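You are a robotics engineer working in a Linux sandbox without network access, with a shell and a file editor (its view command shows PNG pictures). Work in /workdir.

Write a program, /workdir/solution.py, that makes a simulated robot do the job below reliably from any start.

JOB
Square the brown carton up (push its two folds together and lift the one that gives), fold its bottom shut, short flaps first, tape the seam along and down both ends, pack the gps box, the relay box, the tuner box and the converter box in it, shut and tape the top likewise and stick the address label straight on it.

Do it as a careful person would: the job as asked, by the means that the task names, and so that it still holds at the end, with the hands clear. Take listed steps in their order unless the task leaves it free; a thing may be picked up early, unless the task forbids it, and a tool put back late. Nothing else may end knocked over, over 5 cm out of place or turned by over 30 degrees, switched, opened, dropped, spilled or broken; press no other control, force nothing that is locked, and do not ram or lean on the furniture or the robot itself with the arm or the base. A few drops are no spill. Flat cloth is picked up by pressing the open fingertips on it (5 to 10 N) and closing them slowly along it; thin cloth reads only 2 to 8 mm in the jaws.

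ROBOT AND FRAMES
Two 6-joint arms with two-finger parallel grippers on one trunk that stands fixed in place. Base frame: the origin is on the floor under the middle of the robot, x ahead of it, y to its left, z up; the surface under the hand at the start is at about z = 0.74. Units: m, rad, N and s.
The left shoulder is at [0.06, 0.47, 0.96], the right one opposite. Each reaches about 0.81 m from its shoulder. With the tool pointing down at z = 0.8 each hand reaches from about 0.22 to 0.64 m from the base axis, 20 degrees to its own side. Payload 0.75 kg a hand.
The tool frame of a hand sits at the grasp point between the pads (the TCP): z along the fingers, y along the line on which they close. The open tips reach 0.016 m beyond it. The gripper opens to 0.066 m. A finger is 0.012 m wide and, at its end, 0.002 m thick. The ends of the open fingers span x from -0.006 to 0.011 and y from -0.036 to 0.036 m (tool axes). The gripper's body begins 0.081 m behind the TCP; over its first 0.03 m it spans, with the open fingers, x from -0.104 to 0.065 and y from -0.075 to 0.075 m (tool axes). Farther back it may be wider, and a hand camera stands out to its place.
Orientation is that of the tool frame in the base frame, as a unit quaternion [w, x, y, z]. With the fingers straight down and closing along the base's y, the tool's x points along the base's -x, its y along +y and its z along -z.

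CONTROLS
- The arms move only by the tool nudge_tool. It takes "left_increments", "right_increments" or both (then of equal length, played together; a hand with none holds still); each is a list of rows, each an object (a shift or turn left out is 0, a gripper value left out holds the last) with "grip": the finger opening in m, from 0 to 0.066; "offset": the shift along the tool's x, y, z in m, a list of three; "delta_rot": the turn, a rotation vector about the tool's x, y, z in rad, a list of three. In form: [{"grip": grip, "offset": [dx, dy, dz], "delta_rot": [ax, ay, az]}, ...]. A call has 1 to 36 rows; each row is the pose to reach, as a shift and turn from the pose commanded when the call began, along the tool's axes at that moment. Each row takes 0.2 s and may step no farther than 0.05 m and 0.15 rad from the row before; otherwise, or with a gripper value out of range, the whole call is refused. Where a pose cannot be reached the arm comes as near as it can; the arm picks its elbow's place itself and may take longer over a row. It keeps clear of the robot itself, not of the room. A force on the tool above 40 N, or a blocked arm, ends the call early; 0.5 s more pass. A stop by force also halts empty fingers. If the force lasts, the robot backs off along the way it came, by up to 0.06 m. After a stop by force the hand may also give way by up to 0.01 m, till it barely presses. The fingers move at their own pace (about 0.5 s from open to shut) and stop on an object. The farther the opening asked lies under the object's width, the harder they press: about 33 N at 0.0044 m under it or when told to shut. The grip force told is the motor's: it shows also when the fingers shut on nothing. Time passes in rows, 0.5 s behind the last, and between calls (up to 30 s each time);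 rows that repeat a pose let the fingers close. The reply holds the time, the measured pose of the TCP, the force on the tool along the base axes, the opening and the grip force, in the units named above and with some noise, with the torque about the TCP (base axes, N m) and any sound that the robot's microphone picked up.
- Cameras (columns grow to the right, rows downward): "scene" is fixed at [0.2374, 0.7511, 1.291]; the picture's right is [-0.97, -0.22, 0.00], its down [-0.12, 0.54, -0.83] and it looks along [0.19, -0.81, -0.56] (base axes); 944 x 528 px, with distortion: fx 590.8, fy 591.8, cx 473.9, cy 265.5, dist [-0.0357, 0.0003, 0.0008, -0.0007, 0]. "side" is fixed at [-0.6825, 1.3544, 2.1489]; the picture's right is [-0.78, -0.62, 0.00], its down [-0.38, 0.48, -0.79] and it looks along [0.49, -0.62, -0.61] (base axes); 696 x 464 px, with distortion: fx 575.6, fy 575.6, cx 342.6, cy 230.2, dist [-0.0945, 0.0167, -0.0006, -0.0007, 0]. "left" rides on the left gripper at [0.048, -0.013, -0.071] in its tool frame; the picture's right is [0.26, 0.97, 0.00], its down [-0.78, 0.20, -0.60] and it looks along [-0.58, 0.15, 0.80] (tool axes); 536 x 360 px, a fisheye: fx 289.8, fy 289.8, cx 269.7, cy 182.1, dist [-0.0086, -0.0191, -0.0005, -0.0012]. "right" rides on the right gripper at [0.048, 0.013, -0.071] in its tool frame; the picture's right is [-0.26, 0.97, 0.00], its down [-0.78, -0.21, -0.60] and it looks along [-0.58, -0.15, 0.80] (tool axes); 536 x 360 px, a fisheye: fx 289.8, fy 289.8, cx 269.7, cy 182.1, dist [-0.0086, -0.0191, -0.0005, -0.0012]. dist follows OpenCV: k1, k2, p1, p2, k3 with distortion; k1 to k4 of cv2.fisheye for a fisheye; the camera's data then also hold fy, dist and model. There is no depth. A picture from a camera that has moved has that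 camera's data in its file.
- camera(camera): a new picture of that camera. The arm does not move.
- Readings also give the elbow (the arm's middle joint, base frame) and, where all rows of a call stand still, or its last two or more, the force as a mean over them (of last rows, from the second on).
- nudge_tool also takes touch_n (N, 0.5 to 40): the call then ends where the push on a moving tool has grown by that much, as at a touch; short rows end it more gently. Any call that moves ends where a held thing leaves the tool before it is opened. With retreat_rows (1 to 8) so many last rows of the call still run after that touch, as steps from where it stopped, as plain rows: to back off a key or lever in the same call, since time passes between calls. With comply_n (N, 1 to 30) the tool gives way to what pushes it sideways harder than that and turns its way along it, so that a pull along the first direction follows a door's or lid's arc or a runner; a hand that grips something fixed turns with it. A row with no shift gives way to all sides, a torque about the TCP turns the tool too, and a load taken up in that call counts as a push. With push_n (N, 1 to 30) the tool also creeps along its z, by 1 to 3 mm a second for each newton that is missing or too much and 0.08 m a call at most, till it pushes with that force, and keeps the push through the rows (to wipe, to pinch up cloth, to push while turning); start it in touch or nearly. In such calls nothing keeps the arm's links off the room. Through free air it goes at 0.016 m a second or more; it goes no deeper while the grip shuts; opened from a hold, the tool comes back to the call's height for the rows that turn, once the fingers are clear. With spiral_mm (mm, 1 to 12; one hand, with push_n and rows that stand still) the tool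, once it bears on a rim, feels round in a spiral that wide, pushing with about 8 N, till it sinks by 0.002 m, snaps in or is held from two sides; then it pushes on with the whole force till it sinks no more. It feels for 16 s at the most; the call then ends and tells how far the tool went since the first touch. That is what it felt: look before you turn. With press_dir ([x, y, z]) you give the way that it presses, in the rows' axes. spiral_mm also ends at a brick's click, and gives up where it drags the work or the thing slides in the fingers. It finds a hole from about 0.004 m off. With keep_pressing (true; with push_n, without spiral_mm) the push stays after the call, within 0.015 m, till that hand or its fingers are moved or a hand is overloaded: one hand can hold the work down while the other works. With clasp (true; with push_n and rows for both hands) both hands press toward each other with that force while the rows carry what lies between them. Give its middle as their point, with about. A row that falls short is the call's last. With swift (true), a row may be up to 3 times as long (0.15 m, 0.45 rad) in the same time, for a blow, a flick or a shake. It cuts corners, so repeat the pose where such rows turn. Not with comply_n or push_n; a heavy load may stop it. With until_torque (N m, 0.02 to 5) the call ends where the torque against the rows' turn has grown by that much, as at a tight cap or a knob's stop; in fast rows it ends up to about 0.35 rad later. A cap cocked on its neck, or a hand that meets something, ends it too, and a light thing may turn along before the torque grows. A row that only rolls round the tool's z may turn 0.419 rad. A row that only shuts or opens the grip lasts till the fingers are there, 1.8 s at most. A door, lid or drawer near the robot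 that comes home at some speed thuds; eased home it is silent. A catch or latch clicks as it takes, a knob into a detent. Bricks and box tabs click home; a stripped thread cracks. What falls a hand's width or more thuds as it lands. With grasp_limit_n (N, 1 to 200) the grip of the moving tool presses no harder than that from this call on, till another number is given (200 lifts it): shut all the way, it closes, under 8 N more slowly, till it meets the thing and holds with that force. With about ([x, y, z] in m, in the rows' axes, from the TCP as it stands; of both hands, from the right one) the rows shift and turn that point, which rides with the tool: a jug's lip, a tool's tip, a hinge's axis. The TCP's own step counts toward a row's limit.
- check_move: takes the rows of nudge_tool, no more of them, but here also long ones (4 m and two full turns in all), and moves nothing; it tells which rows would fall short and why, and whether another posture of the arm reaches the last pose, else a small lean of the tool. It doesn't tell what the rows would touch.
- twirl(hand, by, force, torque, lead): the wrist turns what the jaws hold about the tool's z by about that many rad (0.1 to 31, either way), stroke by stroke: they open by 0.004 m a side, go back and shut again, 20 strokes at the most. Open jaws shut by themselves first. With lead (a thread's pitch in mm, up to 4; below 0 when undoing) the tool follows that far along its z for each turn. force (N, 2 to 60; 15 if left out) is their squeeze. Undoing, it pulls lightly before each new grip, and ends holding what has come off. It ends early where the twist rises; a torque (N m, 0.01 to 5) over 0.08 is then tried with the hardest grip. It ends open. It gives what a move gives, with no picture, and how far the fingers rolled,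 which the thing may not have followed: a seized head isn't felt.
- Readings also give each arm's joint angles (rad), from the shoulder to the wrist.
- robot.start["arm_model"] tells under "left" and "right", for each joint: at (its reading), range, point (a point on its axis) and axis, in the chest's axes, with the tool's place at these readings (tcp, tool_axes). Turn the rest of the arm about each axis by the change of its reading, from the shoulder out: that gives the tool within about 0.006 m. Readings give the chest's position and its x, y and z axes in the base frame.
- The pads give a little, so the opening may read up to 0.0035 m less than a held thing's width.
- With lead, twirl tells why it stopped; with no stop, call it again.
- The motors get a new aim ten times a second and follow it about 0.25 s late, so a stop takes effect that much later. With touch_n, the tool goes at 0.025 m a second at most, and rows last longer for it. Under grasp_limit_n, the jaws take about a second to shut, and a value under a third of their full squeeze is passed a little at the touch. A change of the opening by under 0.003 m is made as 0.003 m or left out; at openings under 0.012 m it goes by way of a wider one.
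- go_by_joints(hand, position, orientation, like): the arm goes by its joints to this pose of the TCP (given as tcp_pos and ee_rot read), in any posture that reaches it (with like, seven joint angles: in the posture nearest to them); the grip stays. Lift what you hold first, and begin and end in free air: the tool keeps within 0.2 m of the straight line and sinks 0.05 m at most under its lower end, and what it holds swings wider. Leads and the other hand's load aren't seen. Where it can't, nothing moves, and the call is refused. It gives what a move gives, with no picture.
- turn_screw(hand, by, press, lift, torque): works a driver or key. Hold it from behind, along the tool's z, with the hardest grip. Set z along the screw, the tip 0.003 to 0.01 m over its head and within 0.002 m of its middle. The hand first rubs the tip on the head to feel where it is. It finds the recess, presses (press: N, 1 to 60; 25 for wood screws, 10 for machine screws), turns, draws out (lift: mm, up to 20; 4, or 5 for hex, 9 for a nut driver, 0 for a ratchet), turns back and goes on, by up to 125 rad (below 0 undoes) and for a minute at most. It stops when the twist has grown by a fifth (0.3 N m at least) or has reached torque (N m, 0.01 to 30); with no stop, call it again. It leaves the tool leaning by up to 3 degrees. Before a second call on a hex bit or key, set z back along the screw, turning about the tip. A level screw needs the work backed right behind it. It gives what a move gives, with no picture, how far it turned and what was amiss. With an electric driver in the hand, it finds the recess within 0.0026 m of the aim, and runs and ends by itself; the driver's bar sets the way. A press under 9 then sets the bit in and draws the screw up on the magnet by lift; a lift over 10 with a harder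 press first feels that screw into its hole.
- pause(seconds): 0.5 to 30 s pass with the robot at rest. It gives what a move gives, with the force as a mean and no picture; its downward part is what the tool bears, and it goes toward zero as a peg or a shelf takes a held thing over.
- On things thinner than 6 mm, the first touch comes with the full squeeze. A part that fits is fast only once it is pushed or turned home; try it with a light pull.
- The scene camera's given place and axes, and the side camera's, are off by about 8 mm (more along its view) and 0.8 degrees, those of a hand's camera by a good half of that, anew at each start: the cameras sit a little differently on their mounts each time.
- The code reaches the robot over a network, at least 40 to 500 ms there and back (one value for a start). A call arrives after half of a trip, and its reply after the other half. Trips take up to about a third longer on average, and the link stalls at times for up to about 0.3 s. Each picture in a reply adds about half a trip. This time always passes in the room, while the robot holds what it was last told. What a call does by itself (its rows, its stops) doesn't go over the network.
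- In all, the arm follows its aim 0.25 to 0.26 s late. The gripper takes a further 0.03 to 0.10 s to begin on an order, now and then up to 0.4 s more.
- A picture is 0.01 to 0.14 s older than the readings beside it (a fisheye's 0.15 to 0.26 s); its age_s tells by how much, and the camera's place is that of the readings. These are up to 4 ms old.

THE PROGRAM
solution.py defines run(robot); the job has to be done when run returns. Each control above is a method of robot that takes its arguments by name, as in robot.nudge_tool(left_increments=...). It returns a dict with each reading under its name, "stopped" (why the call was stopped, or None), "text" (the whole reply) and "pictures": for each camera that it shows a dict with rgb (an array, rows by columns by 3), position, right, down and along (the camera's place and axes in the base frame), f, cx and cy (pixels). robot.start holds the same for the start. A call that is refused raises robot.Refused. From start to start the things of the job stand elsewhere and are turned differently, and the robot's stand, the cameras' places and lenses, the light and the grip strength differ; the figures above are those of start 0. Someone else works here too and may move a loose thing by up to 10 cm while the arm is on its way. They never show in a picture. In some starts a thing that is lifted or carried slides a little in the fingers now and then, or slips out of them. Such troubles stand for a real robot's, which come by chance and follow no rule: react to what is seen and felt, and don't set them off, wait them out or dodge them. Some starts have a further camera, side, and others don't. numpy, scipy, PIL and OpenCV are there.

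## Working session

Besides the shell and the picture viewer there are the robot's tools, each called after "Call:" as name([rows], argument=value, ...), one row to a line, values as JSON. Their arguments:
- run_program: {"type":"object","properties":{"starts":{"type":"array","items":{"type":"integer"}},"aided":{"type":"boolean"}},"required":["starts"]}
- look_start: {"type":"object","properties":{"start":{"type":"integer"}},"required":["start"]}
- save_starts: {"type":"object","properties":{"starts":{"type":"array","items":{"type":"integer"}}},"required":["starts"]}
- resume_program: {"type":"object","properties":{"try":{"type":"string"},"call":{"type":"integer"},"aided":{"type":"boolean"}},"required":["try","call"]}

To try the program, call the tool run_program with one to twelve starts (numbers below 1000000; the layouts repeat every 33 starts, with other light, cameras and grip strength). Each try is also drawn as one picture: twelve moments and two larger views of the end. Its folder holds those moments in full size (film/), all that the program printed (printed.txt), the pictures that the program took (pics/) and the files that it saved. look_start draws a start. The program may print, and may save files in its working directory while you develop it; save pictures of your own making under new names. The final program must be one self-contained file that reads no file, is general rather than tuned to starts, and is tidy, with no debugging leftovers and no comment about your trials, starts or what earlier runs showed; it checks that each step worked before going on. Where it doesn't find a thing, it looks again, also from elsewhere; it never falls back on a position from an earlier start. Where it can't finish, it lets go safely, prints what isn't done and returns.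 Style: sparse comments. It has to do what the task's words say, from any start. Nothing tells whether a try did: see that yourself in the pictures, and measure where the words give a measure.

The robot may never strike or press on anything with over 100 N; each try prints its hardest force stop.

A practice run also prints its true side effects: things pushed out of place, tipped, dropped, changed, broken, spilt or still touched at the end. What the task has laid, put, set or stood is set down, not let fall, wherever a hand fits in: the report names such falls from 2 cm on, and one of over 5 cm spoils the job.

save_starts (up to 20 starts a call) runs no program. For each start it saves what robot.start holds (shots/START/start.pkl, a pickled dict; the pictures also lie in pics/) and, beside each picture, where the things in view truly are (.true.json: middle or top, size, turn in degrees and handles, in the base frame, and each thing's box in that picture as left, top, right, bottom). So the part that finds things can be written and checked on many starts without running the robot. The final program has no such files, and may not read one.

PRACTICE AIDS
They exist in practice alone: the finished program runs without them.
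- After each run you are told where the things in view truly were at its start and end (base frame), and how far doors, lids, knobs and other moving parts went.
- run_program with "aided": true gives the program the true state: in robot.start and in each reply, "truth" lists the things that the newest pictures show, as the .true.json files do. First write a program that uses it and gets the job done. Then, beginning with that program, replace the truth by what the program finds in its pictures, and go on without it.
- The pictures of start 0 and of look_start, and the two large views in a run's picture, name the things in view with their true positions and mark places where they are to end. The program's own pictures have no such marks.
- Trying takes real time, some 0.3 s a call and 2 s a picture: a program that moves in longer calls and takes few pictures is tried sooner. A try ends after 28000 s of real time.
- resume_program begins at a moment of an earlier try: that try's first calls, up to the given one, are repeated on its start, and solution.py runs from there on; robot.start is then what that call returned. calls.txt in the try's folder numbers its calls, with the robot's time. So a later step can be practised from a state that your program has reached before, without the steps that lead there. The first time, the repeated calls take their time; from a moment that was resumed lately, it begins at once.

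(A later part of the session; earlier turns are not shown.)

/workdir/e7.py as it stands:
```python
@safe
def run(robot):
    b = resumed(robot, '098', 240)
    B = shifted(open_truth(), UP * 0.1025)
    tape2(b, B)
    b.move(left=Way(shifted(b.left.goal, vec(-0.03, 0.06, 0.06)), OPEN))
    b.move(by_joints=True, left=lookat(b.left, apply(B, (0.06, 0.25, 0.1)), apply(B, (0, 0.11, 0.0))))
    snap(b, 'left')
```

```bash
cd /workdir && ls && wc -l core.py dev.py st1.py st2.py st3.py st4.py e7.py && cat core.py
```

```text
an1.py
an2.py
an3.py
an4.py
an5.py
ba0.py
ba1.py
ba2.py
ba3.py
cam.py
core.py
dev.py
dry.py
e1.py
e2.py
e3.py
e4.py
e5.py
e6.py
e7.py
e8.py
fv.py
insp.py
kin.py
lay.py
lib0.py
lib1.py
lp.py
mk
mont.py
pics
pl.py
pv.py
runs
shots
solution.py
st1.py
st2.py
st3.py
st4.py
start0
v
  330 core.py
  109 dev.py
   47 st1.py
   44 st2.py
   81 st3.py
   33 st4.py
    8 e7.py
  652 total
from collections import namedtuple

import cv2
import numpy as np
from numpy.linalg import norm
from scipy.optimize import least_squares
from scipy.spatial.transform import Rotation

HANDS = ("left", "right")
UP = np.array([0.0, 0.0, 1.0])


class Failed(Exception):
    pass


# ---------------------------------------------------------------- geometry

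def vec(*a):
    return np.array(a, float)


def unit(v):
    return v / norm(v, axis=-1, keepdims=True)


def wrap(deg, period=360):
    return (deg + period / 2) % period - period / 2


def cos(deg):
    return np.cos(np.radians(deg))


def sin(deg):
    return np.sin(np.radians(deg))


def rot(v):
    return cv2.Rodrigues(np.asarray(v, float))[0]


def rotvec(R):
    return Rotation.from_matrix(R).as_rotvec()


def Rx(deg):
    c, s = cos(deg), sin(deg)
    return np.array([[1, 0, 0], [0, c, -s], [0, s, c]])


def Ry(deg):
    c, s = cos(deg), sin(deg)
    return np.array([[c, 0, s], [0, 1, 0], [-s, 0, c]])


def Rz(deg):
    c, s = cos(deg), sin(deg)
    return np.array([[c, -s, 0], [s, c, 0], [0, 0, 1]])


def pose(p=(0, 0, 0), R=np.eye(3)):
    T = np.eye(4)
    T[:3, :3], T[:3, 3] = R, p
    return T


def inv(T):
    return pose(-T[:3, :3].T @ T[:3, 3], T[:3, :3].T)


def apply(T, points):
    return np.asarray(points, float) @ T[:3, :3].T + T[:3, 3]


def shifted(T, d):
    return pose(T[:3, 3] + d, T[:3, :3])


def heading(v):
    return np.degrees(np.arctan2(v[1], v[0]))


def blend(A, B, t):
    Ra = A[:3, :3]
    return pose(A[:3, 3] * (1 - t) + B[:3, 3] * t, Ra @ rot(rotvec(Ra.T @ B[:3, :3]) * t))


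def gap(A, B):
    return norm(A[:3, 3] - B[:3, 3]), norm(rotvec(A[:3, :3].T @ B[:3, :3]))


def pointing(azimuth, pitch, roll=0):
    """Tool attitude; at roll 0 the jaws close level and the camera is underneath."""
    return Rz(azimuth) @ Ry(pitch + 90) @ Rz(roll)


def tips_at(p, R, side=0.0):
    """Tool pose that puts the finger ends, or a point `side` along the jaws from them, at p."""
    return pose(p - R @ vec(0, side, TIP), R)


# -------------------------------------------------------------- kinematics

SIDE = {"left": -1, "right": 1}
SHOULDER = {"left": vec(0.06, 0.47, 0.96), "right": vec(0.06, -0.47, 0.96)}
UPPER, FORE, HAND = np.hypot(0.3, 0.05955), 0.3, 0.1997
CRANK = np.arctan2(0.05955, 0.3)
LOW = vec(-3.05, -1.81, 0.04, -3.05, -1.83, -3.05)
HIGH = vec(3.05, 1.22, 3.10, 3.05, 2.19, 3.05)
TIP, OPEN = 0.016, 0.066
# How the soft joints come to rest beside their aim: a fixed part, and a part for each N m of the arm's weight.
SAG = np.array([[0, 3.2, 3.3, 0, -1, 0], [0, 1.38, 0.91, 10, 8, 0]]) / 1000
DRAG = np.array([[2, 2.7, 3.7, 1.8, 2.4, 2], [0, 0.93, 0.71, 1.4, 2.2, 6]]) / 1000
STIFF = vec(70, 240, 225, 80, 190, 10)
NO_PUSH = np.zeros(3)


def forward(hand, q):
    s, d = SIDE[hand], np.degrees(q)
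    waist = Rz(s * d[0])
    elbow = SHOULDER[hand] + UPPER * waist @ vec(np.sin(q[1] + CRANK), 0, np.cos(q[1] + CRANK))
    fore = waist @ Ry(d[1] + d[2] - 90)
    R = fore @ Rx(s * d[3]) @ Ry(d[4]) @ Rx(s * d[5]) @ Ry(90)
    return pose(elbow + FORE * fore[:, 0] + HAND * R[:, 2], R)


def inverse(hand, T, flip=1):
    s, R = SIDE[hand], T[:3, :3]
    w = T[:3, 3] - HAND * R[:, 2] - SHOULDER[hand]
    d = norm(w)
    if not 0.08 < d < UPPER + FORE - 0.002:
        return None
    yaw = np.arctan2(w[1], w[0])
    q1 = np.arccos(w[2] / d) - np.arccos((UPPER ** 2 + d * d - FORE ** 2) / (2 * UPPER * d)) - CRANK
    q2 = np.pi + CRANK - np.arccos((UPPER ** 2 + FORE ** 2 - d * d) / (2 * UPPER * FORE))
    M = (Rz(np.degrees(yaw)) @ Ry(np.degrees(q1 + q2) - 90)).T @ R @ Ry(-90)
    return vec(s * yaw, q1, q2, s * np.arctan2(flip * M[1, 0], -flip * M[2, 0]),
               flip * np.arccos(np.clip(M[0, 0], -1, 1)), s * np.arctan2(flip * M[0, 1], flip * M[0, 2]))


def jacobian(hand, q, point):
    """How a point that rides with the tool moves with each joint."""
    def tips(q):
        return apply(forward(hand, q), point)
    return np.column_stack([(tips(q + d) - tips(q - d)) / 2e-4 for d in 1e-4 * np.eye(6)])


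def own_weight(hand, q):
    upper, fore = 6.3 * np.sin(q[1] + CRANK), 2.9 * np.sin(q[1] + q[2])
    return vec(0, upper + fore, fore, 0, 0, 0) - 9.3 * jacobian(hand, q, (0, 0, -0.11))[2]


class Arm:
    """One arm. Poses are true ones: the readings corrected by `offsets` and `shift`."""

    def __init__(self, hand):
        self.hand = hand
        self.offsets, self.shift = np.zeros(6), np.zeros(3)
        self.trim, self.slip, self.push = np.zeros(6), np.zeros(6), NO_PUSH
        self.working, self.burden, self.grip = vec(0, 0, TIP), None, OPEN
        self.mount = self.read = self.aim = self.sent = self.width = self.force = None

    def true_pose(self, q):
        return shifted(forward(self.hand, q + self.offsets), self.shift)

    def postures(self, T, flip=0):
        found = [inverse(self.hand, shifted(T, -self.shift), f) for f in ((flip,) if flip else (1, -1))]
        found = [q - self.offsets for q in found if q is not None]
        return [q for q in found if np.all(q > LOW + 0.02) and np.all(q < HIGH - 0.02)]

    def need(self, T, near=(0, 0, 0, 0, 0, 0), flip=0):
        found = self.postures(T, flip)
        if not found:
            raise Failed("the %s hand cannot reach %s" % (self.hand, T[:3, 3].round(3)))
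        return min(found, key=lambda q: norm(q - near))

    def follow(self, T, last):
        """The next joints on a path. Where the wrist is nearly straight, the attitude yields a little."""
        q = self.need(T, last)
        if np.abs(q - last).max() < 0.2:
            return q

        def miss(x):
            D = inv(T) @ self.true_pose(x)
            return np.r_[D[:3, 3] + (D[:3, :3] - np.eye(3)) @ self.working, 0.03 * rotvec(D[:3, :3]), 0.002 * (x - last)]
        fit = least_squares(miss, np.clip(last, LOW + 0.02, HIGH - 0.02), bounds=(LOW, HIGH), max_nfev=8)
        if norm(fit.fun[:6]) > 0.005:
            raise Failed("the %s wrist would pass its limit" % self.hand)
        return fit.x

    @property
    def at(self):
        return self.true_pose(self.read)

    @property
    def goal(self):
        return self.true_pose(self.aim)

    @property
    def lag(self):
        return self.goal[:3, 3] - self.at[:3, 3]

    def command(self, q, push=NO_PUSH):
        """The pose to send so that the arm stands at q and bears on the work with `push`."""
        self.slip = np.clip(self.slip + (q - self.aim) / 0.004, -1, 1)
        self.aim, self.push = q, push
        torque = jacobian(self.hand, q, self.working).T @ push if push.any() else 0
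        if self.burden:
            weight, centre = self.burden
            torque = torque + jacobian(self.hand, q, centre)[2] * weight
        weight = own_weight(self.hand, q)
        drag = (DRAG[0] + DRAG[1] * np.abs(weight - torque)) * self.slip
        return forward(self.hand, q - SAG[0] - SAG[1] * weight + drag + self.trim + torque / STIFF)


Way = namedtuple("Way", "pose grip push", defaults=(None, NO_PUSH))


class Bot:
    def __init__(self, robot):
        self.robot = robot
        self.arm = {h: Arm(h) for h in HANDS}
        self.left, self.right = self.arm["left"], self.arm["right"]
        self.take(robot.start)
        for h in HANDS:
            self.sync(h)

    def take(self, reply):
        self.reply = reply
        for h, arm in self.arm.items():
            arm.read = np.delete(reply[h + "_joint angles"], 2)
            arm.width = reply[h + "_gripper_width"]
            arm.force = np.array(reply[h + "_ft_force"])

    def sync(self, hand):
        """Rows count from the commanded pose, so give the arm a known one where it stands."""
        self.jump(hand, self.arm[hand].read)

    def jump(self, hand, q):
        arm = self.arm[hand]
        arm.aim, arm.slip, arm.trim = arm.read, np.zeros(6), np.zeros(6)
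        arm.sent = arm.command(q)
        x, y, z, w = Rotation.from_matrix(arm.sent[:3, :3]).as_quat().tolist()
        self.take(self.robot.go_by_joints(hand=hand, position=arm.sent[:3, 3].tolist(), orientation=[w, x, y, z],
                                          like=np.insert(q, 2, 0).tolist()))

    def play(self, rows, **options):
        """rows: for each hand, equally many (joints, grip, push)."""
        for first in range(0, len(next(iter(rows.values()))), 36):
            call = {}
            for h, part in rows.items():
                arm, base = self.arm[h], inv(self.arm[h].sent)
                call[h + "_increments"] = out = []
                for q, grip, push in part[first:first + 36]:
                    arm.sent = arm.command(q, push)
                    step = base @ arm.sent
                    out.append({"offset": step[:3, 3].tolist(), "delta_rot": rotvec(step[:3, :3]).tolist()})
                    if grip is not None and grip != arm.grip:
                        out[-1]["grip"] = arm.grip = float(np.clip(grip, 0, OPEN))
            self.take(self.robot.nudge_tool(**call, **options))
            why = self.reply["stopped"] or next((k for k in self.reply if "out of reach" in k), None)
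            if why:
                for h in rows:
                    self.sync(h)
                raise Failed(why)
        for h in rows:
            arm = self.arm[h]
            if abs(arm.aim[3] - arm.read[3]) > 1:
                arm.aim = arm.need(arm.goal, arm.read)

    def move(self, speed=0.17, by_joints=False, flips={}, hold=1, squeeze=None, **paths):
        """Each hand gets a pose, a Way or a list of them; the hands pass their waypoints together.
        By joints, flips may tell for a hand which way its wrist is to bend."""
        paths = {h: [w if isinstance(w, Way) else Way(w) for w in (p if isinstance(p, list) else [p])]
                 for h, p in paths.items()}
        rows = {h: [(self.arm[h].aim, self.arm[h].grip, self.arm[h].push)] for h in paths}
        for k in range(max(map(len, paths.values()))):
            ends = {h: p[min(k, len(p) - 1)] for h, p in paths.items()}
            far, turn = np.max([gap(self.arm[h].true_pose(rows[h][-1][0]), w.pose) for h, w in ends.items()], axis=0)
            steps = 12 if by_joints else 1 + int(max(far / 0.02, turn / 0.06))
            legs = {h: self.leg(self.arm[h], rows[h][-1][0], w.pose, steps, by_joints, flips.get(h, 0))
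                    for h, w in ends.items()}
            clock = np.cumsum([0, *np.max([self.pace(self.arm[h], legs[h], speed) for h in paths], axis=0)])
            n = max(1, int(clock[-1] + 0.95)) + max(int(norm(w.push - rows[h][-1][2]) / 3) for h, w in ends.items())
            for h, w in ends.items():
                _, grip, push = rows[h][-1]
                wider = 0 if w.grip is None else w.grip - grip
                for t in np.arange(1, n + 1) / n:
                    q = vec(*(np.interp(t * clock[-1], clock, joint) for joint in legs[h].T))
                    rows[h].append((q, grip + wider * t, push + (w.push - push) * t))
        self.play({h: r[1:] + r[-1:] * hold for h, r in rows.items()}, **({"grasp_limit_n": squeeze} if squeeze else {}))

    @staticmethod
    def leg(arm, q, T, steps, by_joints, flip):
        if by_joints:
            return np.linspace(q, arm.need(T, q / 3, flip), steps + 1)
        qs, start = [q], arm.true_pose(q)
        for k in range(steps):
            qs.append(arm.follow(blend(start, T, (k + 1) / steps), qs[-1]))
        return np.array(qs)

    @staticmethod
    def pace(arm, qs, speed):
        """Rows for each step of a leg. Far out the arm droops, and must go slowly so as not to count as blocked."""
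        Ts = np.array([forward(arm.hand, q) for q in qs])
        far, turn = np.transpose([gap(a, b) for a, b in zip(Ts, Ts[1:])])
        rise = np.diff(Ts[:, 2, 3]) / (far + 1e-9)
        droop = vec(*(own_weight(arm.hand, q)[1] for q in qs[1:])) ** 2 * (0.00023 if arm.burden else 0.00016)
        speed = np.clip((0.056 - droop * (0.6 + 0.4 * rise)) / 0.25, 0.02, speed)
        return np.max([far / (0.2 * speed), turn / 0.11, np.abs(np.diff(qs, axis=0)).max(1) / 0.2], axis=0) + 1e-6

    def settle(self, *hands, tol=0.001):
        """In free air, trim away what is left between aim and reading."""
        for _ in range(2):
            arms = [self.arm[h] for h in hands if norm(self.arm[h].lag) > tol]
            for arm in arms:
                arm.trim = np.clip(arm.trim + 0.8 * (arm.aim - arm.read), -0.03, 0.03)
            if arms:
                self.play({arm.hand: [(arm.aim, None, NO_PUSH)] * 2 for arm in arms})

    def bear(self, hand, push, reach=0.02):
        """Press on what the hand touches, following it by up to `reach` where it gives way."""
        arm, way, gone = self.arm[hand], unit(push), 0.0
        for _ in range(4):
            step = min(-arm.lag @ way, reach - gone)
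            if abs(step) < 0.001 and np.allclose(arm.push, push):
                break
            gone += step
            self.move(speed=0.05, **{hand: Way(shifted(arm.goal, way * step), push=push)})
```

```bash
cd /workdir && cat dev.py st1.py st2.py
```

```text
# ------------------------------------------------------------ development only
import pickle, glob, traceback
np.set_printoptions(precision=4, suppress=True, linewidth=200)
CAL34 = {'left': (vec(1.5, 1.2, -2.2, 15., -17.3, 32.) / 1000, vec(0, 0.0005, 0.0016)),
         'right': (vec(-1.8, -2.4, -1.8, -12.8, 7.9, 40.7) / 1000, vec(0, 0.002, -0.0016))}
TRUTH = {}
STATES = []
SHOWN = {}


import io
class Pk(pickle.Pickler):
    def persistent_id(s, o): return o.__name__ if isinstance(o, type) and globals().get(o.__name__) is o and o.__module__ == __name__ else None
class Upk(pickle.Unpickler):
    def persistent_load(s, n): return globals()[n]
def dumps(o):
    f = io.BytesIO(); Pk(f, 2).dump(o); return f.getvalue()
def loads(d): return Upk(io.BytesIO(d)).load()


class Spy:
    def __init__(s, robot):
        s.r, s.start, s.Refused, s.n, s.t = robot, robot.start, robot.Refused, 0, 0
        s.note(robot.start)

    def note(s, r):
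        for t in r.get('truth', []): TRUTH[t['name']] = t
        s.fresh = r.get('truth', [])
        s.t = r.get('t', s.t)

    def __getattr__(s, k):
        def call(**kw):
            r = getattr(s.r, k)(**kw); s.n += 1; s.note(r)
            extra = {k: v for k, v in r.items() if (k not in s.start or k == 'heard') and 'allow a turn' not in k and 'mean' not in k and 'so far' not in k}
            if extra and k == 'nudge_tool': print('EXTRA', *extra.values())
            return r
        return call


def short(name):
    return ''.join('k' if w == 'back' else w[0] for w in name.split()[2:])


def show(b, tag='', hands=HANDS):
    o = '%s [%d t%.0f]' % (tag, b.robot.n, b.robot.t)
    for h in hands:
        a = b.arm[h]; o += ' %s%d,%d,%d F%d,%d,%d' % (h[0], *(a.lag * 1000).round(), *a.force.round())
        if np.abs(a.aim - a.read).max() > 0.15: o += ' dq%s' % (a.aim - a.read).round(2)
    T = sorted(b.robot.fresh, key=lambda t: t['name'])
    w = {short(t['name']): '%s=%.0f' % (short(t['name']), t['now']) for t in T if 'now' in t and short(t['name']) not in ('kw', 'rw')}
    w.update({'c': '%d,%d,%d y%d t%d' % (*np.round(np.array(t['centre']) * 1000), t['yaw'], t['tilt']) for t in T if t['name'] == 'brown carton'})
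    print(o, '|', *[v for k, v in w.items() if SHOWN.get(k, k + '=0') != v.replace('-0', '0')]); SHOWN.update({k: v.replace('-0', '0') for k, v in w.items()})
    r = b.robot; b.robot = None; rep = b.reply; b.reply = None
    STATES.append((r.n, tag, dumps(b.__dict__), dict(TRUTH))); b.robot, b.reply = r, rep


def snap(b, *names):
    for n in names: b.robot.camera(camera=n)


def fresh(robot, cls=None):
    b = (cls or Bot)(Spy(robot))
    for h in HANDS: b.arm[h].offsets, b.arm[h].shift = CAL34[h]
    return b


def resumed(robot, run, n, cls=None):
    S = pickle.load(open(glob.glob('/workdir/runs/%s*/states.pkl' % run)[0], 'rb'))
    STATES.extend(e for e in S if e[0] <= n); e = STATES[-1]; assert e[0] == n, [x[0] for x in S]
    b = object.__new__(cls or Bot); b.__dict__.update(loads(e[2])); TRUTH.update(e[3])
    b.robot = Spy(robot); b.robot.n = n; b.reply = robot.start
    for a in b.arm.values(): a.push = getattr(a, 'push', NO_PUSH); a.flip = getattr(a, 'flip', 1); a.burden = getattr(a, 'burden', None); a.grip = getattr(a, 'grip', 0 if a.width < 0.03 else OPEN); a.working = getattr(a, 'working', vec(0, 0, TIP))
    return b


def safe(f):
    def run(robot):
        try: f(robot)
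        except Exception: t = traceback.format_exc().splitlines(); print([l.split()[-3] + l.split()[-1] for l in t if 'solution.py' in l], t[-1])
        finally: pickle.dump(STATES, open('states.pkl', 'wb'))
    return run


def carton_truth():
    t = TRUTH['brown carton']; c = t['centre']
    return pose((c[0], c[1], 0.74), Rz(t['yaw'] + 90))
def upright_truth():
    t = TRUTH['brown carton']; R = Rz(t['yaw'] + 90); lw = TRUTH['brown carton left wall']
    if t['tilt'] < 45 or t['centre'][2] < 0.78: return pose((0.42, -0.06, 0.9165), Rz(22))
    c = t['centre'] + R @ vec(0.0768, -0.075 * cos(lw['now']), 0)
    k = TRUTH['brown carton back wall']['centre']
    return pose((c[0], c[1], t['centre'][2] + 0.0505), R)
def gun_truth(R0, w=1.0):
    from scipy.optimize import least_squares
    GC, GH = vec(-0.141, 0.05, 0), vec(-0.235, 0.033, 0)
    t = TRUTH['red tape gun']; c = vec(*t['centre']); d = c - vec(*t['handles'][0])
    def f(x):
        R = rot(x) @ R0; y = np.radians(t['yaw'])
        return np.r_[(R @ (GC - GH) - d) / 0.096, w * (np.arccos(np.clip(R[2, 2], -1, 1)) - np.radians(t['tilt'])), w * 0.3 * (R[1, 0] * np.cos(y) - R[0, 0] * np.sin(y)) * np.hypot(R[0, 0], R[1, 0]), 0.01 * x]
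    R = rot(least_squares(f, np.zeros(3) + 0.01).x) @ R0
    return pose(c - R @ GC, R)
def gun_show(b, H, B=np.eye(4)):
    if 'Fake' in str(b.robot.r): return H
    if not any(t['name'] == 'red tape gun' for t in b.robot.fresh): print('   gun unseen'); return H
    G = gun_truth((b.right.at @ inv(H))[:3, :3], 0); D = inv(b.right.at @ inv(H)) @ G; L = inv(B) @ G
    print('   roller', (L[:3, 3] * 1000).round(), 'el %.0f' % np.degrees(np.arctan2(-L[2, 0], L[2, 1])), 'off', (D[:3, 3] * 1000).round(), np.degrees(rotvec(D[:3, :3])).round(), 'w%.1f' % (b.right.width * 1000), b.reply['right_wrist_torque'])
    return inv(G) @ b.right.at
CORNER = vec(0.0105, 0, TIP)
def edge(p, R): return pose(p - R @ CORNER, R)
def cp(T): return apply(T, CORNER)
def cz(a): return cp(a.at)[2]
def creep(b, h, z):
    a = b.arm[h]
    for _ in range(7):
        e = z - cz(a)
        if e < 0.0005: break
        b.move(speed=0.03, **{h: shifted(a.goal, UP * min(0.8 * e, 0.004))})
def square(b):
    R = b.right
    C = carton_truth(); Y = C[:3, 1]
    def L(y, z, p=78.5): return C @ edge(vec(0, y, z), pointing(-90, p, 180))
    def Rt(y, z, p=83): return C @ edge(vec(0.005, y, z), pointing(90, p, 180))
    b.move(left=shifted(b.left.goal, UP * 0.05), right=shifted(b.right.goal, UP * 0.05))
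    b.move(by_joints=True, left=Way(L(0.116, 0.08), 0), right=Way(Rt(-0.266, 0.08), 0))
    b.move(left=L(0.116, 0.02), right=Rt(-0.266, 0.02))
    b.move(speed=0.04, left=Way(L(0.116, 0.004), push=-UP * 7), right=Rt(-0.266, 0.005)); show(b, 'down')
    b.move(speed=0.03, right=Way(Rt(-0.25, 0.005), push=Y * 4)); show(b, 'close up')
    y0 = apply(inv(C), cp(R.at))[1]
    c = 0.0042
    b.move(speed=0.04, right=[Rt(y0 - 0.004, 0.006), Way(Rt(y0 - 0.004, 0.001), push=-UP * 3)]); show(b, 'table')
    z0 = cz(R)
    b.move(speed=0.03, right=shifted(R.goal, UP * (c + z0 - cp(R.goal)[2] - 0.003)))
    creep(b, 'right', z0 + c)
    b.play({'right': [(R.aim + vec(0.05 * t, 0, 0, 0, 0, 0), None, NO_PUSH) for t in (0.2, 0.4, 0.6, 0.8, 1, 1)]}); show(b, 'preload'); print(cz(R) - z0)
    _, y0, z0 = apply(inv(C), cp(R.at))
    def arc(a, s=0, p=83, f=5):
        return Way(Rt(y0 + 0.15 * (1 - cos(a)) - s, z0 + 0.15 * sin(a) - 0.005 + 0.003 * min(a / 45, 1), p), push=(Y * cos(a) - UP * sin(a)) * f)
    GL = b.left.goal
    span = lambda: norm(cp(R.at) - cp(b.left.at))
    b.move(speed=0.04, right=[Way(R.at, push=Y * 7), Way(arc(12).pose, push=Y * 8)]); d0 = span()
    for a, f in ((12, 20), (28, 20)):
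        b.move(speed=0.04, hold=2, right=Way(arc(a).pose, push=(Y - UP * sin(a / 2)) * f), left=Way(GL, push=-UP * 4 - Y * (f - 8) * 0.7)); show(b, 'push %d %.1f' % (f, (d0 - span()) * 1000))
    if d0 - span() < 0.006 and b.right.force.any() and "Fake" not in str(b.robot.r): return
    b.move(speed=0.06, right=arc(30, f=7), left=Way(L(0.116, 0.007, 75), push=-Y * 6)); show(b, 'arc30')
    s = 0.09
    def stop(a, s, p, up=0.0): return Way(L(0.116 - s - up * cos(a), 0.007 + up * sin(a), p), push=-Y * 7 * (cos(a) + 0.4 * sin(a)))
    b.move(speed=0.06, right=[arc(40, 0.02, 83, 7), arc(52, 0.045, 80, 7), arc(64, 0.07, 77, 7)], left=[stop(40, 0.02, 73), stop(52, 0.045, 73), stop(64, 0.07, 68)]); show(b, 'arc64')
    b.move(speed=0.06, right=[arc(80, s, 75, 8)], left=[stop(80, s, 55, 0.02)]); show(b, 'arc80')
    b.move(left=[L(0.16 - s, 0.06, 55), L(0.26 - s, 0.2, 55)], right=arc(90, s, 75, 8)); show(b, 'left away')
    b.move(speed=0.06, right=[arc(105, s, 75, 7), arc(120, s, 75, 4)]); show(b, 'arc120')
    b.move(speed=0.06, hold=12, right=[arc(135, s, 75, 4)]); show(b, 'arc135')
    b.move(speed=0.08, right=[shifted(arc(120, s, 75, 0).pose, UP * 0.005), shifted(arc(100, s, 75, 0).pose, UP * 0.03)]); show(b, 'off')

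def both(ways): return {h: [w[h] for w in ways] for h in HANDS}
def both(ways): return {h: [w[h] for w in ways] for h in HANDS}
def pinch(K, pitch, grip=None, back=0.0, press=0):
    R = pointing(0, pitch, 0)
    return {h: Way(K @ pose(vec(0, s * 0.11, 0) - back * R[:, 2], R), grip, -UP * press) for h, s in (('left', 1), ('right', -1))}
def tube_foot():
    return carton_truth() @ pose((0.1255, -0.075 * cos(TRUTH['brown carton left wall']['now']), 0))
def stand_up(b, F0, W, length=0.239):
    F1 = W @ pose((-0.078, 0, 0)); F1[2, 3] = 0.74
    def at(F, a): return F @ pose(Ry(a) @ vec(-length, 0, 0.078))
    p0, p1 = 48, 105
    P0 = at(F0, 0)
    b.move(by_joints=True, flips={'left': 1, 'right': 1}, **pinch(shifted(P0, UP * 0.1), p0, 0.05, 0.07))
    b.move(**both([pinch(P0, p0, None, 0.05)])); b.settle(*HANDS)
    b.move(speed=0.08, **pinch(P0, p0))
    b.move(hold=5, squeeze=20, **pinch(P0, p0, 0)); show(b, 'pinched')
    def carried(t):
        return pinch(at(shifted(blend(F0, F1, np.clip(1.25 * t - 0.25, 0, 1)), UP * 0.025 * min(1, 4 * t)), (p1 - p0) * t), p0 + (p1 - p0) * t)
    b.move(speed=0.1, **both([carried(t) for t in np.arange(1, 9) / 8])); show(b, 'carried')
    P1 = at(F1, 90); foot = at(F1, p1 - p0)
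    b.move(speed=0.04, **pinch(foot, p1, press=3)); show(b, 'foot')
    b.move(speed=0.06, squeeze=2, **both([pinch(blend(foot, P1, 0.4), p1 - 3, press=3)])); show(b, 'half')
    b.move(speed=0.06, **both([pinch(P1, 92, press=2)])); show(b, 'rolled')
    b.move(hold=3, squeeze=200, **pinch(P1, 85, 0.04))
    b.move(**pinch(P1, 70, 0.04, 0.05)); show(b, 'stands')
def lay_down(b, B, F1):
    F0 = B @ pose((0.078, 0, -0.1765))
    def clasp(F, tilt, lift=0.0, half=0.112, squeeze=0.0, press=0.0):
        K, ways = F @ pose(Ry(tilt) @ vec(-0.125, 0, 0.1315) + UP * lift), {}
        for h, s, turn in (('left', 1, tilt - 45), ('right', -1, min(tilt, 60) - 15)):
            R = Ry(turn) @ pointing(-90 * s, 8)
            ways[h] = Way(K @ pose(vec(0, s * half, 0) - R @ vec(-0.0055, 0, TIP), R), 0, -s * squeeze * K[:3, 1] - UP * press)
        return ways
    b.move(by_joints=True, flips={'left': -1, 'right': 1}, **clasp(F0, 0, 0.1, 0.145))
    b.move(**clasp(F0, 0, 0, 0.135)); b.settle(*HANDS); show(b, 'beside')
    b.move(speed=0.05, **both([clasp(F0, 0), clasp(F0, 0, squeeze=8)])); show(b, 'clasped')
    b.move(speed=0.1, **both([clasp(blend(F0, F1, t), 62 * t, 0.02, squeeze=8) for t in np.linspace(0, 1, 6)])); show(b, 'turned')
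    b.move(speed=0.06, **both([clasp(F1, a, squeeze=6, press=1.5) for a in (62, 72, 81, 90)])); show(b, 'down')
    b.move(speed=0.05, **both([clasp(F1, 90), clasp(F1, 90, half=0.14)])); show(b, 'let go')
    b.move(**clasp(F1, 90, 0.13, 0.16)); show(b, 'off')
def lookat(arm, eye, target, roll=0):
    d = unit(vec(*target) - vec(*eye)); s = -SIDE[arm.hand]
    M = np.column_stack([[0.26 * s, 0.97, 0], [-0.78, 0.2 * s, -0.6], [-0.58, 0.15 * s, 0.8]]); U, _, V = np.linalg.svd(M); M = U @ V
    r = unit(np.cross(d, UP)); C = np.column_stack([r, np.cross(d, r), d]) @ Rz(roll)
    return pose(eye, C) @ inv(pose((0.048, -0.013 * s, -0.071), M))
```

```bash
cd /workdir && cat st3.py st4.py e7.py
```

```text
def finger(B, p, R, side=0.0, grip=0, push=NO_PUSH):
    return Way(B @ pose(vec(*p) - R @ (CORNER + vec(0, side, 0)), R), grip, B[:3, :3] @ push)
SPAN = 0.046
def holdway(B, y, z, f=0, pitch=40, x=0):
    return finger(B, (x, y, z), pointing(-90, pitch), 0, SPAN, -UP * f)
def fold_shorts(b, B):
    def shorts(a, r=0.047, f=0):
        y, z = 0.11 - r * sin(a) + 0.002 * cos(a), -0.0035 + r * cos(a) + 0.002 * sin(a)
        pitch = np.interp(a, (60, 100, 150), (30, 40, 70))
        return {h: finger(B, (0, s * y, z), pointing(-90 * s, pitch), push=vec(0, -s * cos(a), -sin(a)) * f) for h, s in (('left', 1), ('right', -1))}
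    b.move(**{h: shifted(b.arm[h].goal, B[:3, 1] * 0.06 * s + UP * 0.02) for h, s in (('left', 1), ('right', -1))})
    b.move(by_joints=True, **shorts(-35, 0.075)); show(b, 'by')
    b.move(speed=0.12, **both([shorts(a, np.interp(a, (90, 150), (0.05, 0.025)), np.interp(a, (0, 20, 90, 155), (0, 3, 4, 9))) for a in (*range(-15, 141, 15), 155)])); show(b, 'shorts in')
    b.take(b.robot.pause(seconds=12))
    b.move(**both([shorts(120, 0.03), shorts(80), shorts(20, 0.11)])); show(b, 'shorts off')
def fold_longs(b, B):
    def longs(a, lift=0.0, f=0, pitch=24, skew=30):
        slope, lap = min(18, 90 - a), np.interp(a, (0, 70), (0.02, 0.035))
        x = 0.075 - 0.075 * sin(a) + 0.002 * cos(a) + lap * cos(slope)
        z = 0.075 * cos(a) + 0.002 * sin(a) - lap * sin(slope) + lift
        return {h: finger(B @ pose(R=Rz(turn)), (x, -0.06, z), pointing(90 - skew, pitch), 0.002, push=vec(-sin(slope), 0, -cos(slope)) * f) for h, turn in (('left', 180), ('right', 0))}
    b.move(by_joints=True, flips={'left': -1}, **{h: shifted(w.pose, B[:3, 1] * 0.06 * s) for (h, w), s in zip(longs(0, 0.05).items(), (1, -1))})
    b.move(**longs(0, 0.015)); b.settle(*HANDS); show(b, 'beside')
    b.move(speed=0.08, **both([longs(0, 0, 2), longs(10, 0, 5), longs(22, 0, 7)])); show(b, '22')
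    b.move(speed=0.08, **both([longs(35, 0, 7), longs(50, 0, 6)])); show(b, '50')
    b.move(speed=0.08, **both([longs(65, 0, 6), longs(80, 0, 9), longs(90, 0, 12)])); show(b, '90')
    near = (-SPAN / 2 - 0.002, 0.06, 0.003)
    b.move(speed=0.08, left=[finger(B, near, pointing(-90, 35), 0, 0, -UP * 11), finger(B, near, pointing(-90, 38, 12), 0, 0, -UP * 11)])
    b.move(speed=0.02, left=finger(B, near, pointing(-90, 38, 12), -SPAN / 2 - 0.002, SPAN, -UP * 11)); show(b, 'open')
    b.move(speed=0.05, left=[holdway(B, 0.06, 0.003, 12), holdway(B, 0.06, 0.003, 18)]); show(b, 'both')
    b.move(right=[longs(90, 0.02)['right'], shifted(longs(90, 0.06)['right'].pose, -B[:3, 1] * 0.08)]); show(b, 'off')
def gunR(az, el, up=90): return Rz(az) @ Ry(el) @ Rx(up)
GRASP = pose((-0.192, 0.033, -0.005), pointing(0, 90, 180))
def rolled(G0, t):
    az, p = heading(G0[:3, 0]), G0[:3, 3]
    R = gunR(az - 25 * t * t, 55 * t ** 0.8, 8 + 82 * t); c = abs(R[2, 2])
    return pose((p[0], p[1], 0.74 + 0.029 * c + 0.0125 * np.sqrt(1 - c * c)), R)
def gun_up(G0): return pose((G0[0, 3] - 0.08, G0[1, 3], 0.86), gunR(-50, 90))
def fetch(b):
    G0 = b.G0 = gun_truth(np.eye(3))
    T = G0 @ GRASP; T[:3, :3] = (rolled(G0, 0) @ GRASP)[:3, :3]
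    b.move(right=Way(pose((0.4, -0.34, 0.98), pointing(25, 60, 0)), 0.055), by_joints=True)
    b.jump('right', b.right.need(T @ pose((0, 0, -0.19)), b.right.aim, -1))
    b.move(right=T @ pose((0, 0, -0.06))); b.settle('right')
    b.move(speed=0.08, right=T)
    b.move(hold=5, squeeze=200, right=Way(T, 0)); show(b, 'gripped')
    b.move(speed=0.1, right=[rolled(G0, t) @ GRASP for t in (0.05, 0.15, 0.3, 0.45, 0.6, 0.75, 0.9, 1)])
    b.right.trim *= 0; b.right.burden = 3.5, apply(inv(GRASP), (-0.115, 0.05, 0)); b.right.working = inv(GRASP)[:3, 3]
    b.move(right=gun_up(G0) @ GRASP); show(b, 'gun up'); b.H = gun_show(b, GRASP)
def put_back(b):
    G0 = b.G0
    b.move(right=[gun_up(G0) @ b.H, shifted(rolled(G0, 1), UP * 0.03) @ b.H]); show(b, 'above', ['right'])
    b.move(speed=0.06, right=shifted(rolled(G0, 1), UP * 0.002) @ b.H); show(b, 'touch', ['right'])
    b.right.burden, b.right.working = None, vec(0, 0, TIP)
    b.move(speed=0.1, right=[rolled(G0, t) @ b.H for t in (0.9, 0.75, 0.6, 0.45, 0.3, 0.15, 0.05, 0)]); show(b, 'lying', ['right'])
    b.move(speed=0.05, hold=3, right=Way(shifted(b.right.goal, -UP * 0.002), 0.055))
    b.move(right=b.right.goal @ pose((0, 0, -0.19)))
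    b.jump('right', b.right.need(pose((0.4, -0.34, 0.98), pointing(25, 60, 0)))); show(b, 'free')
def tape1(b, B):
    def G(y, z, el, f=NO_PUSH): return Way(B @ pose((0, y, z), gunR(-90, el)) @ b.H, push=B[:3, :3] @ f)
    def say(t): show(b, t, ['right']); gun_show(b, b.H, B)
    b.move(right=[G(-0.17, -0.02, 110), G(-0.14, -0.05, 130)]); show(b, 'at wall'); b.H = gun_show(b, b.H, B)
    b.move(speed=0.04, right=G(-0.124, -0.05, 130, vec(0, 6, 0))); say('on wall')
    b.move(speed=0.04, right=G(-0.124, -0.015, 130, vec(0, 4, 3))); say('up wall')
    b.move(speed=0.05, right=[G(-0.128, 0.0, 130, vec(0, 0, 3)), G(-0.126, 0.03, 125, vec(0, 0, 3)), G(-0.1, 0.028, 110, vec(0, 2, 2)), G(-0.092, 0.0145, 100, vec(0, 1, -7))]); say('on top')
    b.move(speed=0.05, right=[G(0, 0.0145, 90, vec(0, 1, -8)), G(0, 0.0145, 90, vec(0, -1, -10))]); say('along'); snap(b, 'left')
    b.move(speed=0.05, left=[holdway(B, 0.06, 0.004), holdway(B, 0.06, 0.025)]); show(b, 'left up')
    b.move(left=[holdway(B, 0.08, 0.03), finger(B, (0.056, 0.07, 0.025), pointing(-135, 35))])
    b.move(speed=0.06, left=finger(B, (0.056, 0.06, 0.003), pointing(-135, 35), push=-UP * 14)); show(b, 'held')
    b.move(speed=0.05, right=G(0.095, 0.0145, 55, -UP * 7)); say('end')
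def tape2(b, B):
    def G(y, z, el, f=NO_PUSH): return Way(B @ pose((0, y, z), gunR(-90, el)) @ b.H, push=B[:3, :3] @ f)
    def say(t): show(b, t, ['right']); gun_show(b, b.H, B)
    b.move(speed=0.04, right=[G(0.105, 0.0145, 48, vec(0, 0, -5)), G(0.135, 0.02, 40), G(0.135, -0.008, 32)]); say('over')
    b.move(speed=0.03, right=[G(0.125, -0.01, 30, vec(0, -5, -1))]); say('round')
    b.move(speed=0.04, right=G(0.125, -0.025, 30, vec(0, -5, -1))); say('down')
    b.move(speed=0.04, right=G(0.125, -0.042, 31, vec(0, -5, -1))); say('low')
    b.move(speed=0.04, right=[G(0.127, -0.06, 35, vec(0, -2, 0)), G(0.132, -0.078, 39)]); say('drawn')
    b.move(speed=0.04, right=[G(0.16, -0.075, 50)]); say('cut')
    b.move(speed=0.08, right=[G(0.165, 0.05, 55)], left=finger(B, (0.056, 0.06, 0.003), pointing(-135, 35), push=-UP * 8)); say('off')
    b.move(right=[G(0.05, 0.07, 70), G(-0.14, 0.07, 90)], left=[finger(B, (0.056, 0.06, 0.003), pointing(-135, 35)), finger(B, (0.07, 0.09, 0.06), pointing(-135, 35))]); show(b, 'clear')
def open_truth():
    c = TRUTH['brown carton']
    return pose((*c['centre'][:2], 0.74), Rz(wrap(c['yaw'] + 90, 180))) @ pose((-0.0768, -0.0034, 0))
PLACES = {'gps': (0.052, 0.032, 0.016, -0.004, 0, 0.004), 'relay': (0.052, 0.026, 0.025, 0.056, 16, 0.008), 'tuner': (0.036, 0.024, 0.035, -0.058, -16, 0.008), 'converter': (0.046, 0.036, 0.016, -0.004, 0, 0.036)}
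def pack(b, name):
    width, height, off, y, tilt, floor = PLACES[name]
    t = TRUTH[name + ' box']; az = t['yaw'] + (0 if name == 'gps' else 90)
    az = wrap(az + 20, 180) - 20
    R = pointing(0, 64); hold = pose(vec(off, 0, height - 0.008) - TIP * R[:, 2], R)
    S = pose((*t['centre'][:2], t['foot_top_z'][0]), Rz(az)) @ hold
    b.move(by_joints=True, flips={'left': 1}, left=Way(shifted(S, UP * 0.16), OPEN))
    b.move(left=shifted(S, UP * 0.03)); b.settle('left')
    b.move(speed=0.06, left=S)
    b.move(hold=5, left=Way(S, width - 0.006)); print(name, 'w %.1f' % (b.left.width * 1000), b.reply['left_gripper_force'])
    b.move(left=[shifted(S, UP * 0.03), shifted(S, UP * 0.2)])
    P = open_truth()
    def D(z, back=0.0): return P @ pose((0.045 - off - back, y, z), Rx(tilt)) @ pose((0, 0, -height / 2)) @ hold
    low = floor + height / 2 + (0.014 if tilt else 0.002)
    b.move(by_joints=True, flips={'left': 1}, left=D(0.215, 0.02)); b.settle('left')
    b.move(speed=0.1, left=[D(0.13), D(low + 0.025)])
    b.move(speed=0.05, left=D(low)); show(b, 'low', ['left']); print('   tcp', apply(inv(P), b.left.at[:3, 3]), TRUTH[name + ' box']['centre'])
    if norm(b.left.lag) > 0.004: b.move(left=b.left.at)
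    b.move(hold=3, left=Way(b.left.goal, width + 0.008))
    b.move(speed=0.12, left=[D(0.13), D(0.2, 0.02)]); t = TRUTH[name + ' box']; print('   at', (apply(inv(open_truth()), t['centre']) * 1000).round(), t['yaw'], t['tilt'])
def carry(b, P, W):
    def at(K, up=0.0): return K @ pose((0.018, 0, 0.16 + up))
    b.move(by_joints=True, flips={'left': 1, 'right': 1}, **pinch(at(P), 70, 0.04, 0.06)); b.settle(*HANDS)
    b.move(speed=0.08, **pinch(at(P), 70))
    b.move(hold=5, squeeze=20, **pinch(at(P), 70, 0)); show(b, 'pinched')
    b.move(speed=0.08, **both([pinch(at(blend(P, W, t), 0.018), 70) for t in np.linspace(0, 1, 4)])); show(b, 'carried')
    b.move(speed=0.05, **pinch(at(W), 70)); show(b, 'down')
    b.move(hold=3, squeeze=200, **pinch(at(W), 70, 0.04))
    b.move(**pinch(at(W), 70, 0.04, 0.06)); show(b, 'stands')
@safe
def run(robot):
    b = resumed(robot, '098', 240)
    B = shifted(open_truth(), UP * 0.1025)
    tape2(b, B)
    b.move(left=Way(shifted(b.left.goal, vec(-0.03, 0.06, 0.06)), OPEN))
    b.move(by_joints=True, left=lookat(b.left, apply(B, (0.06, 0.25, 0.1)), apply(B, (0, 0.11, 0.0))))
    snap(b, 'left')
```

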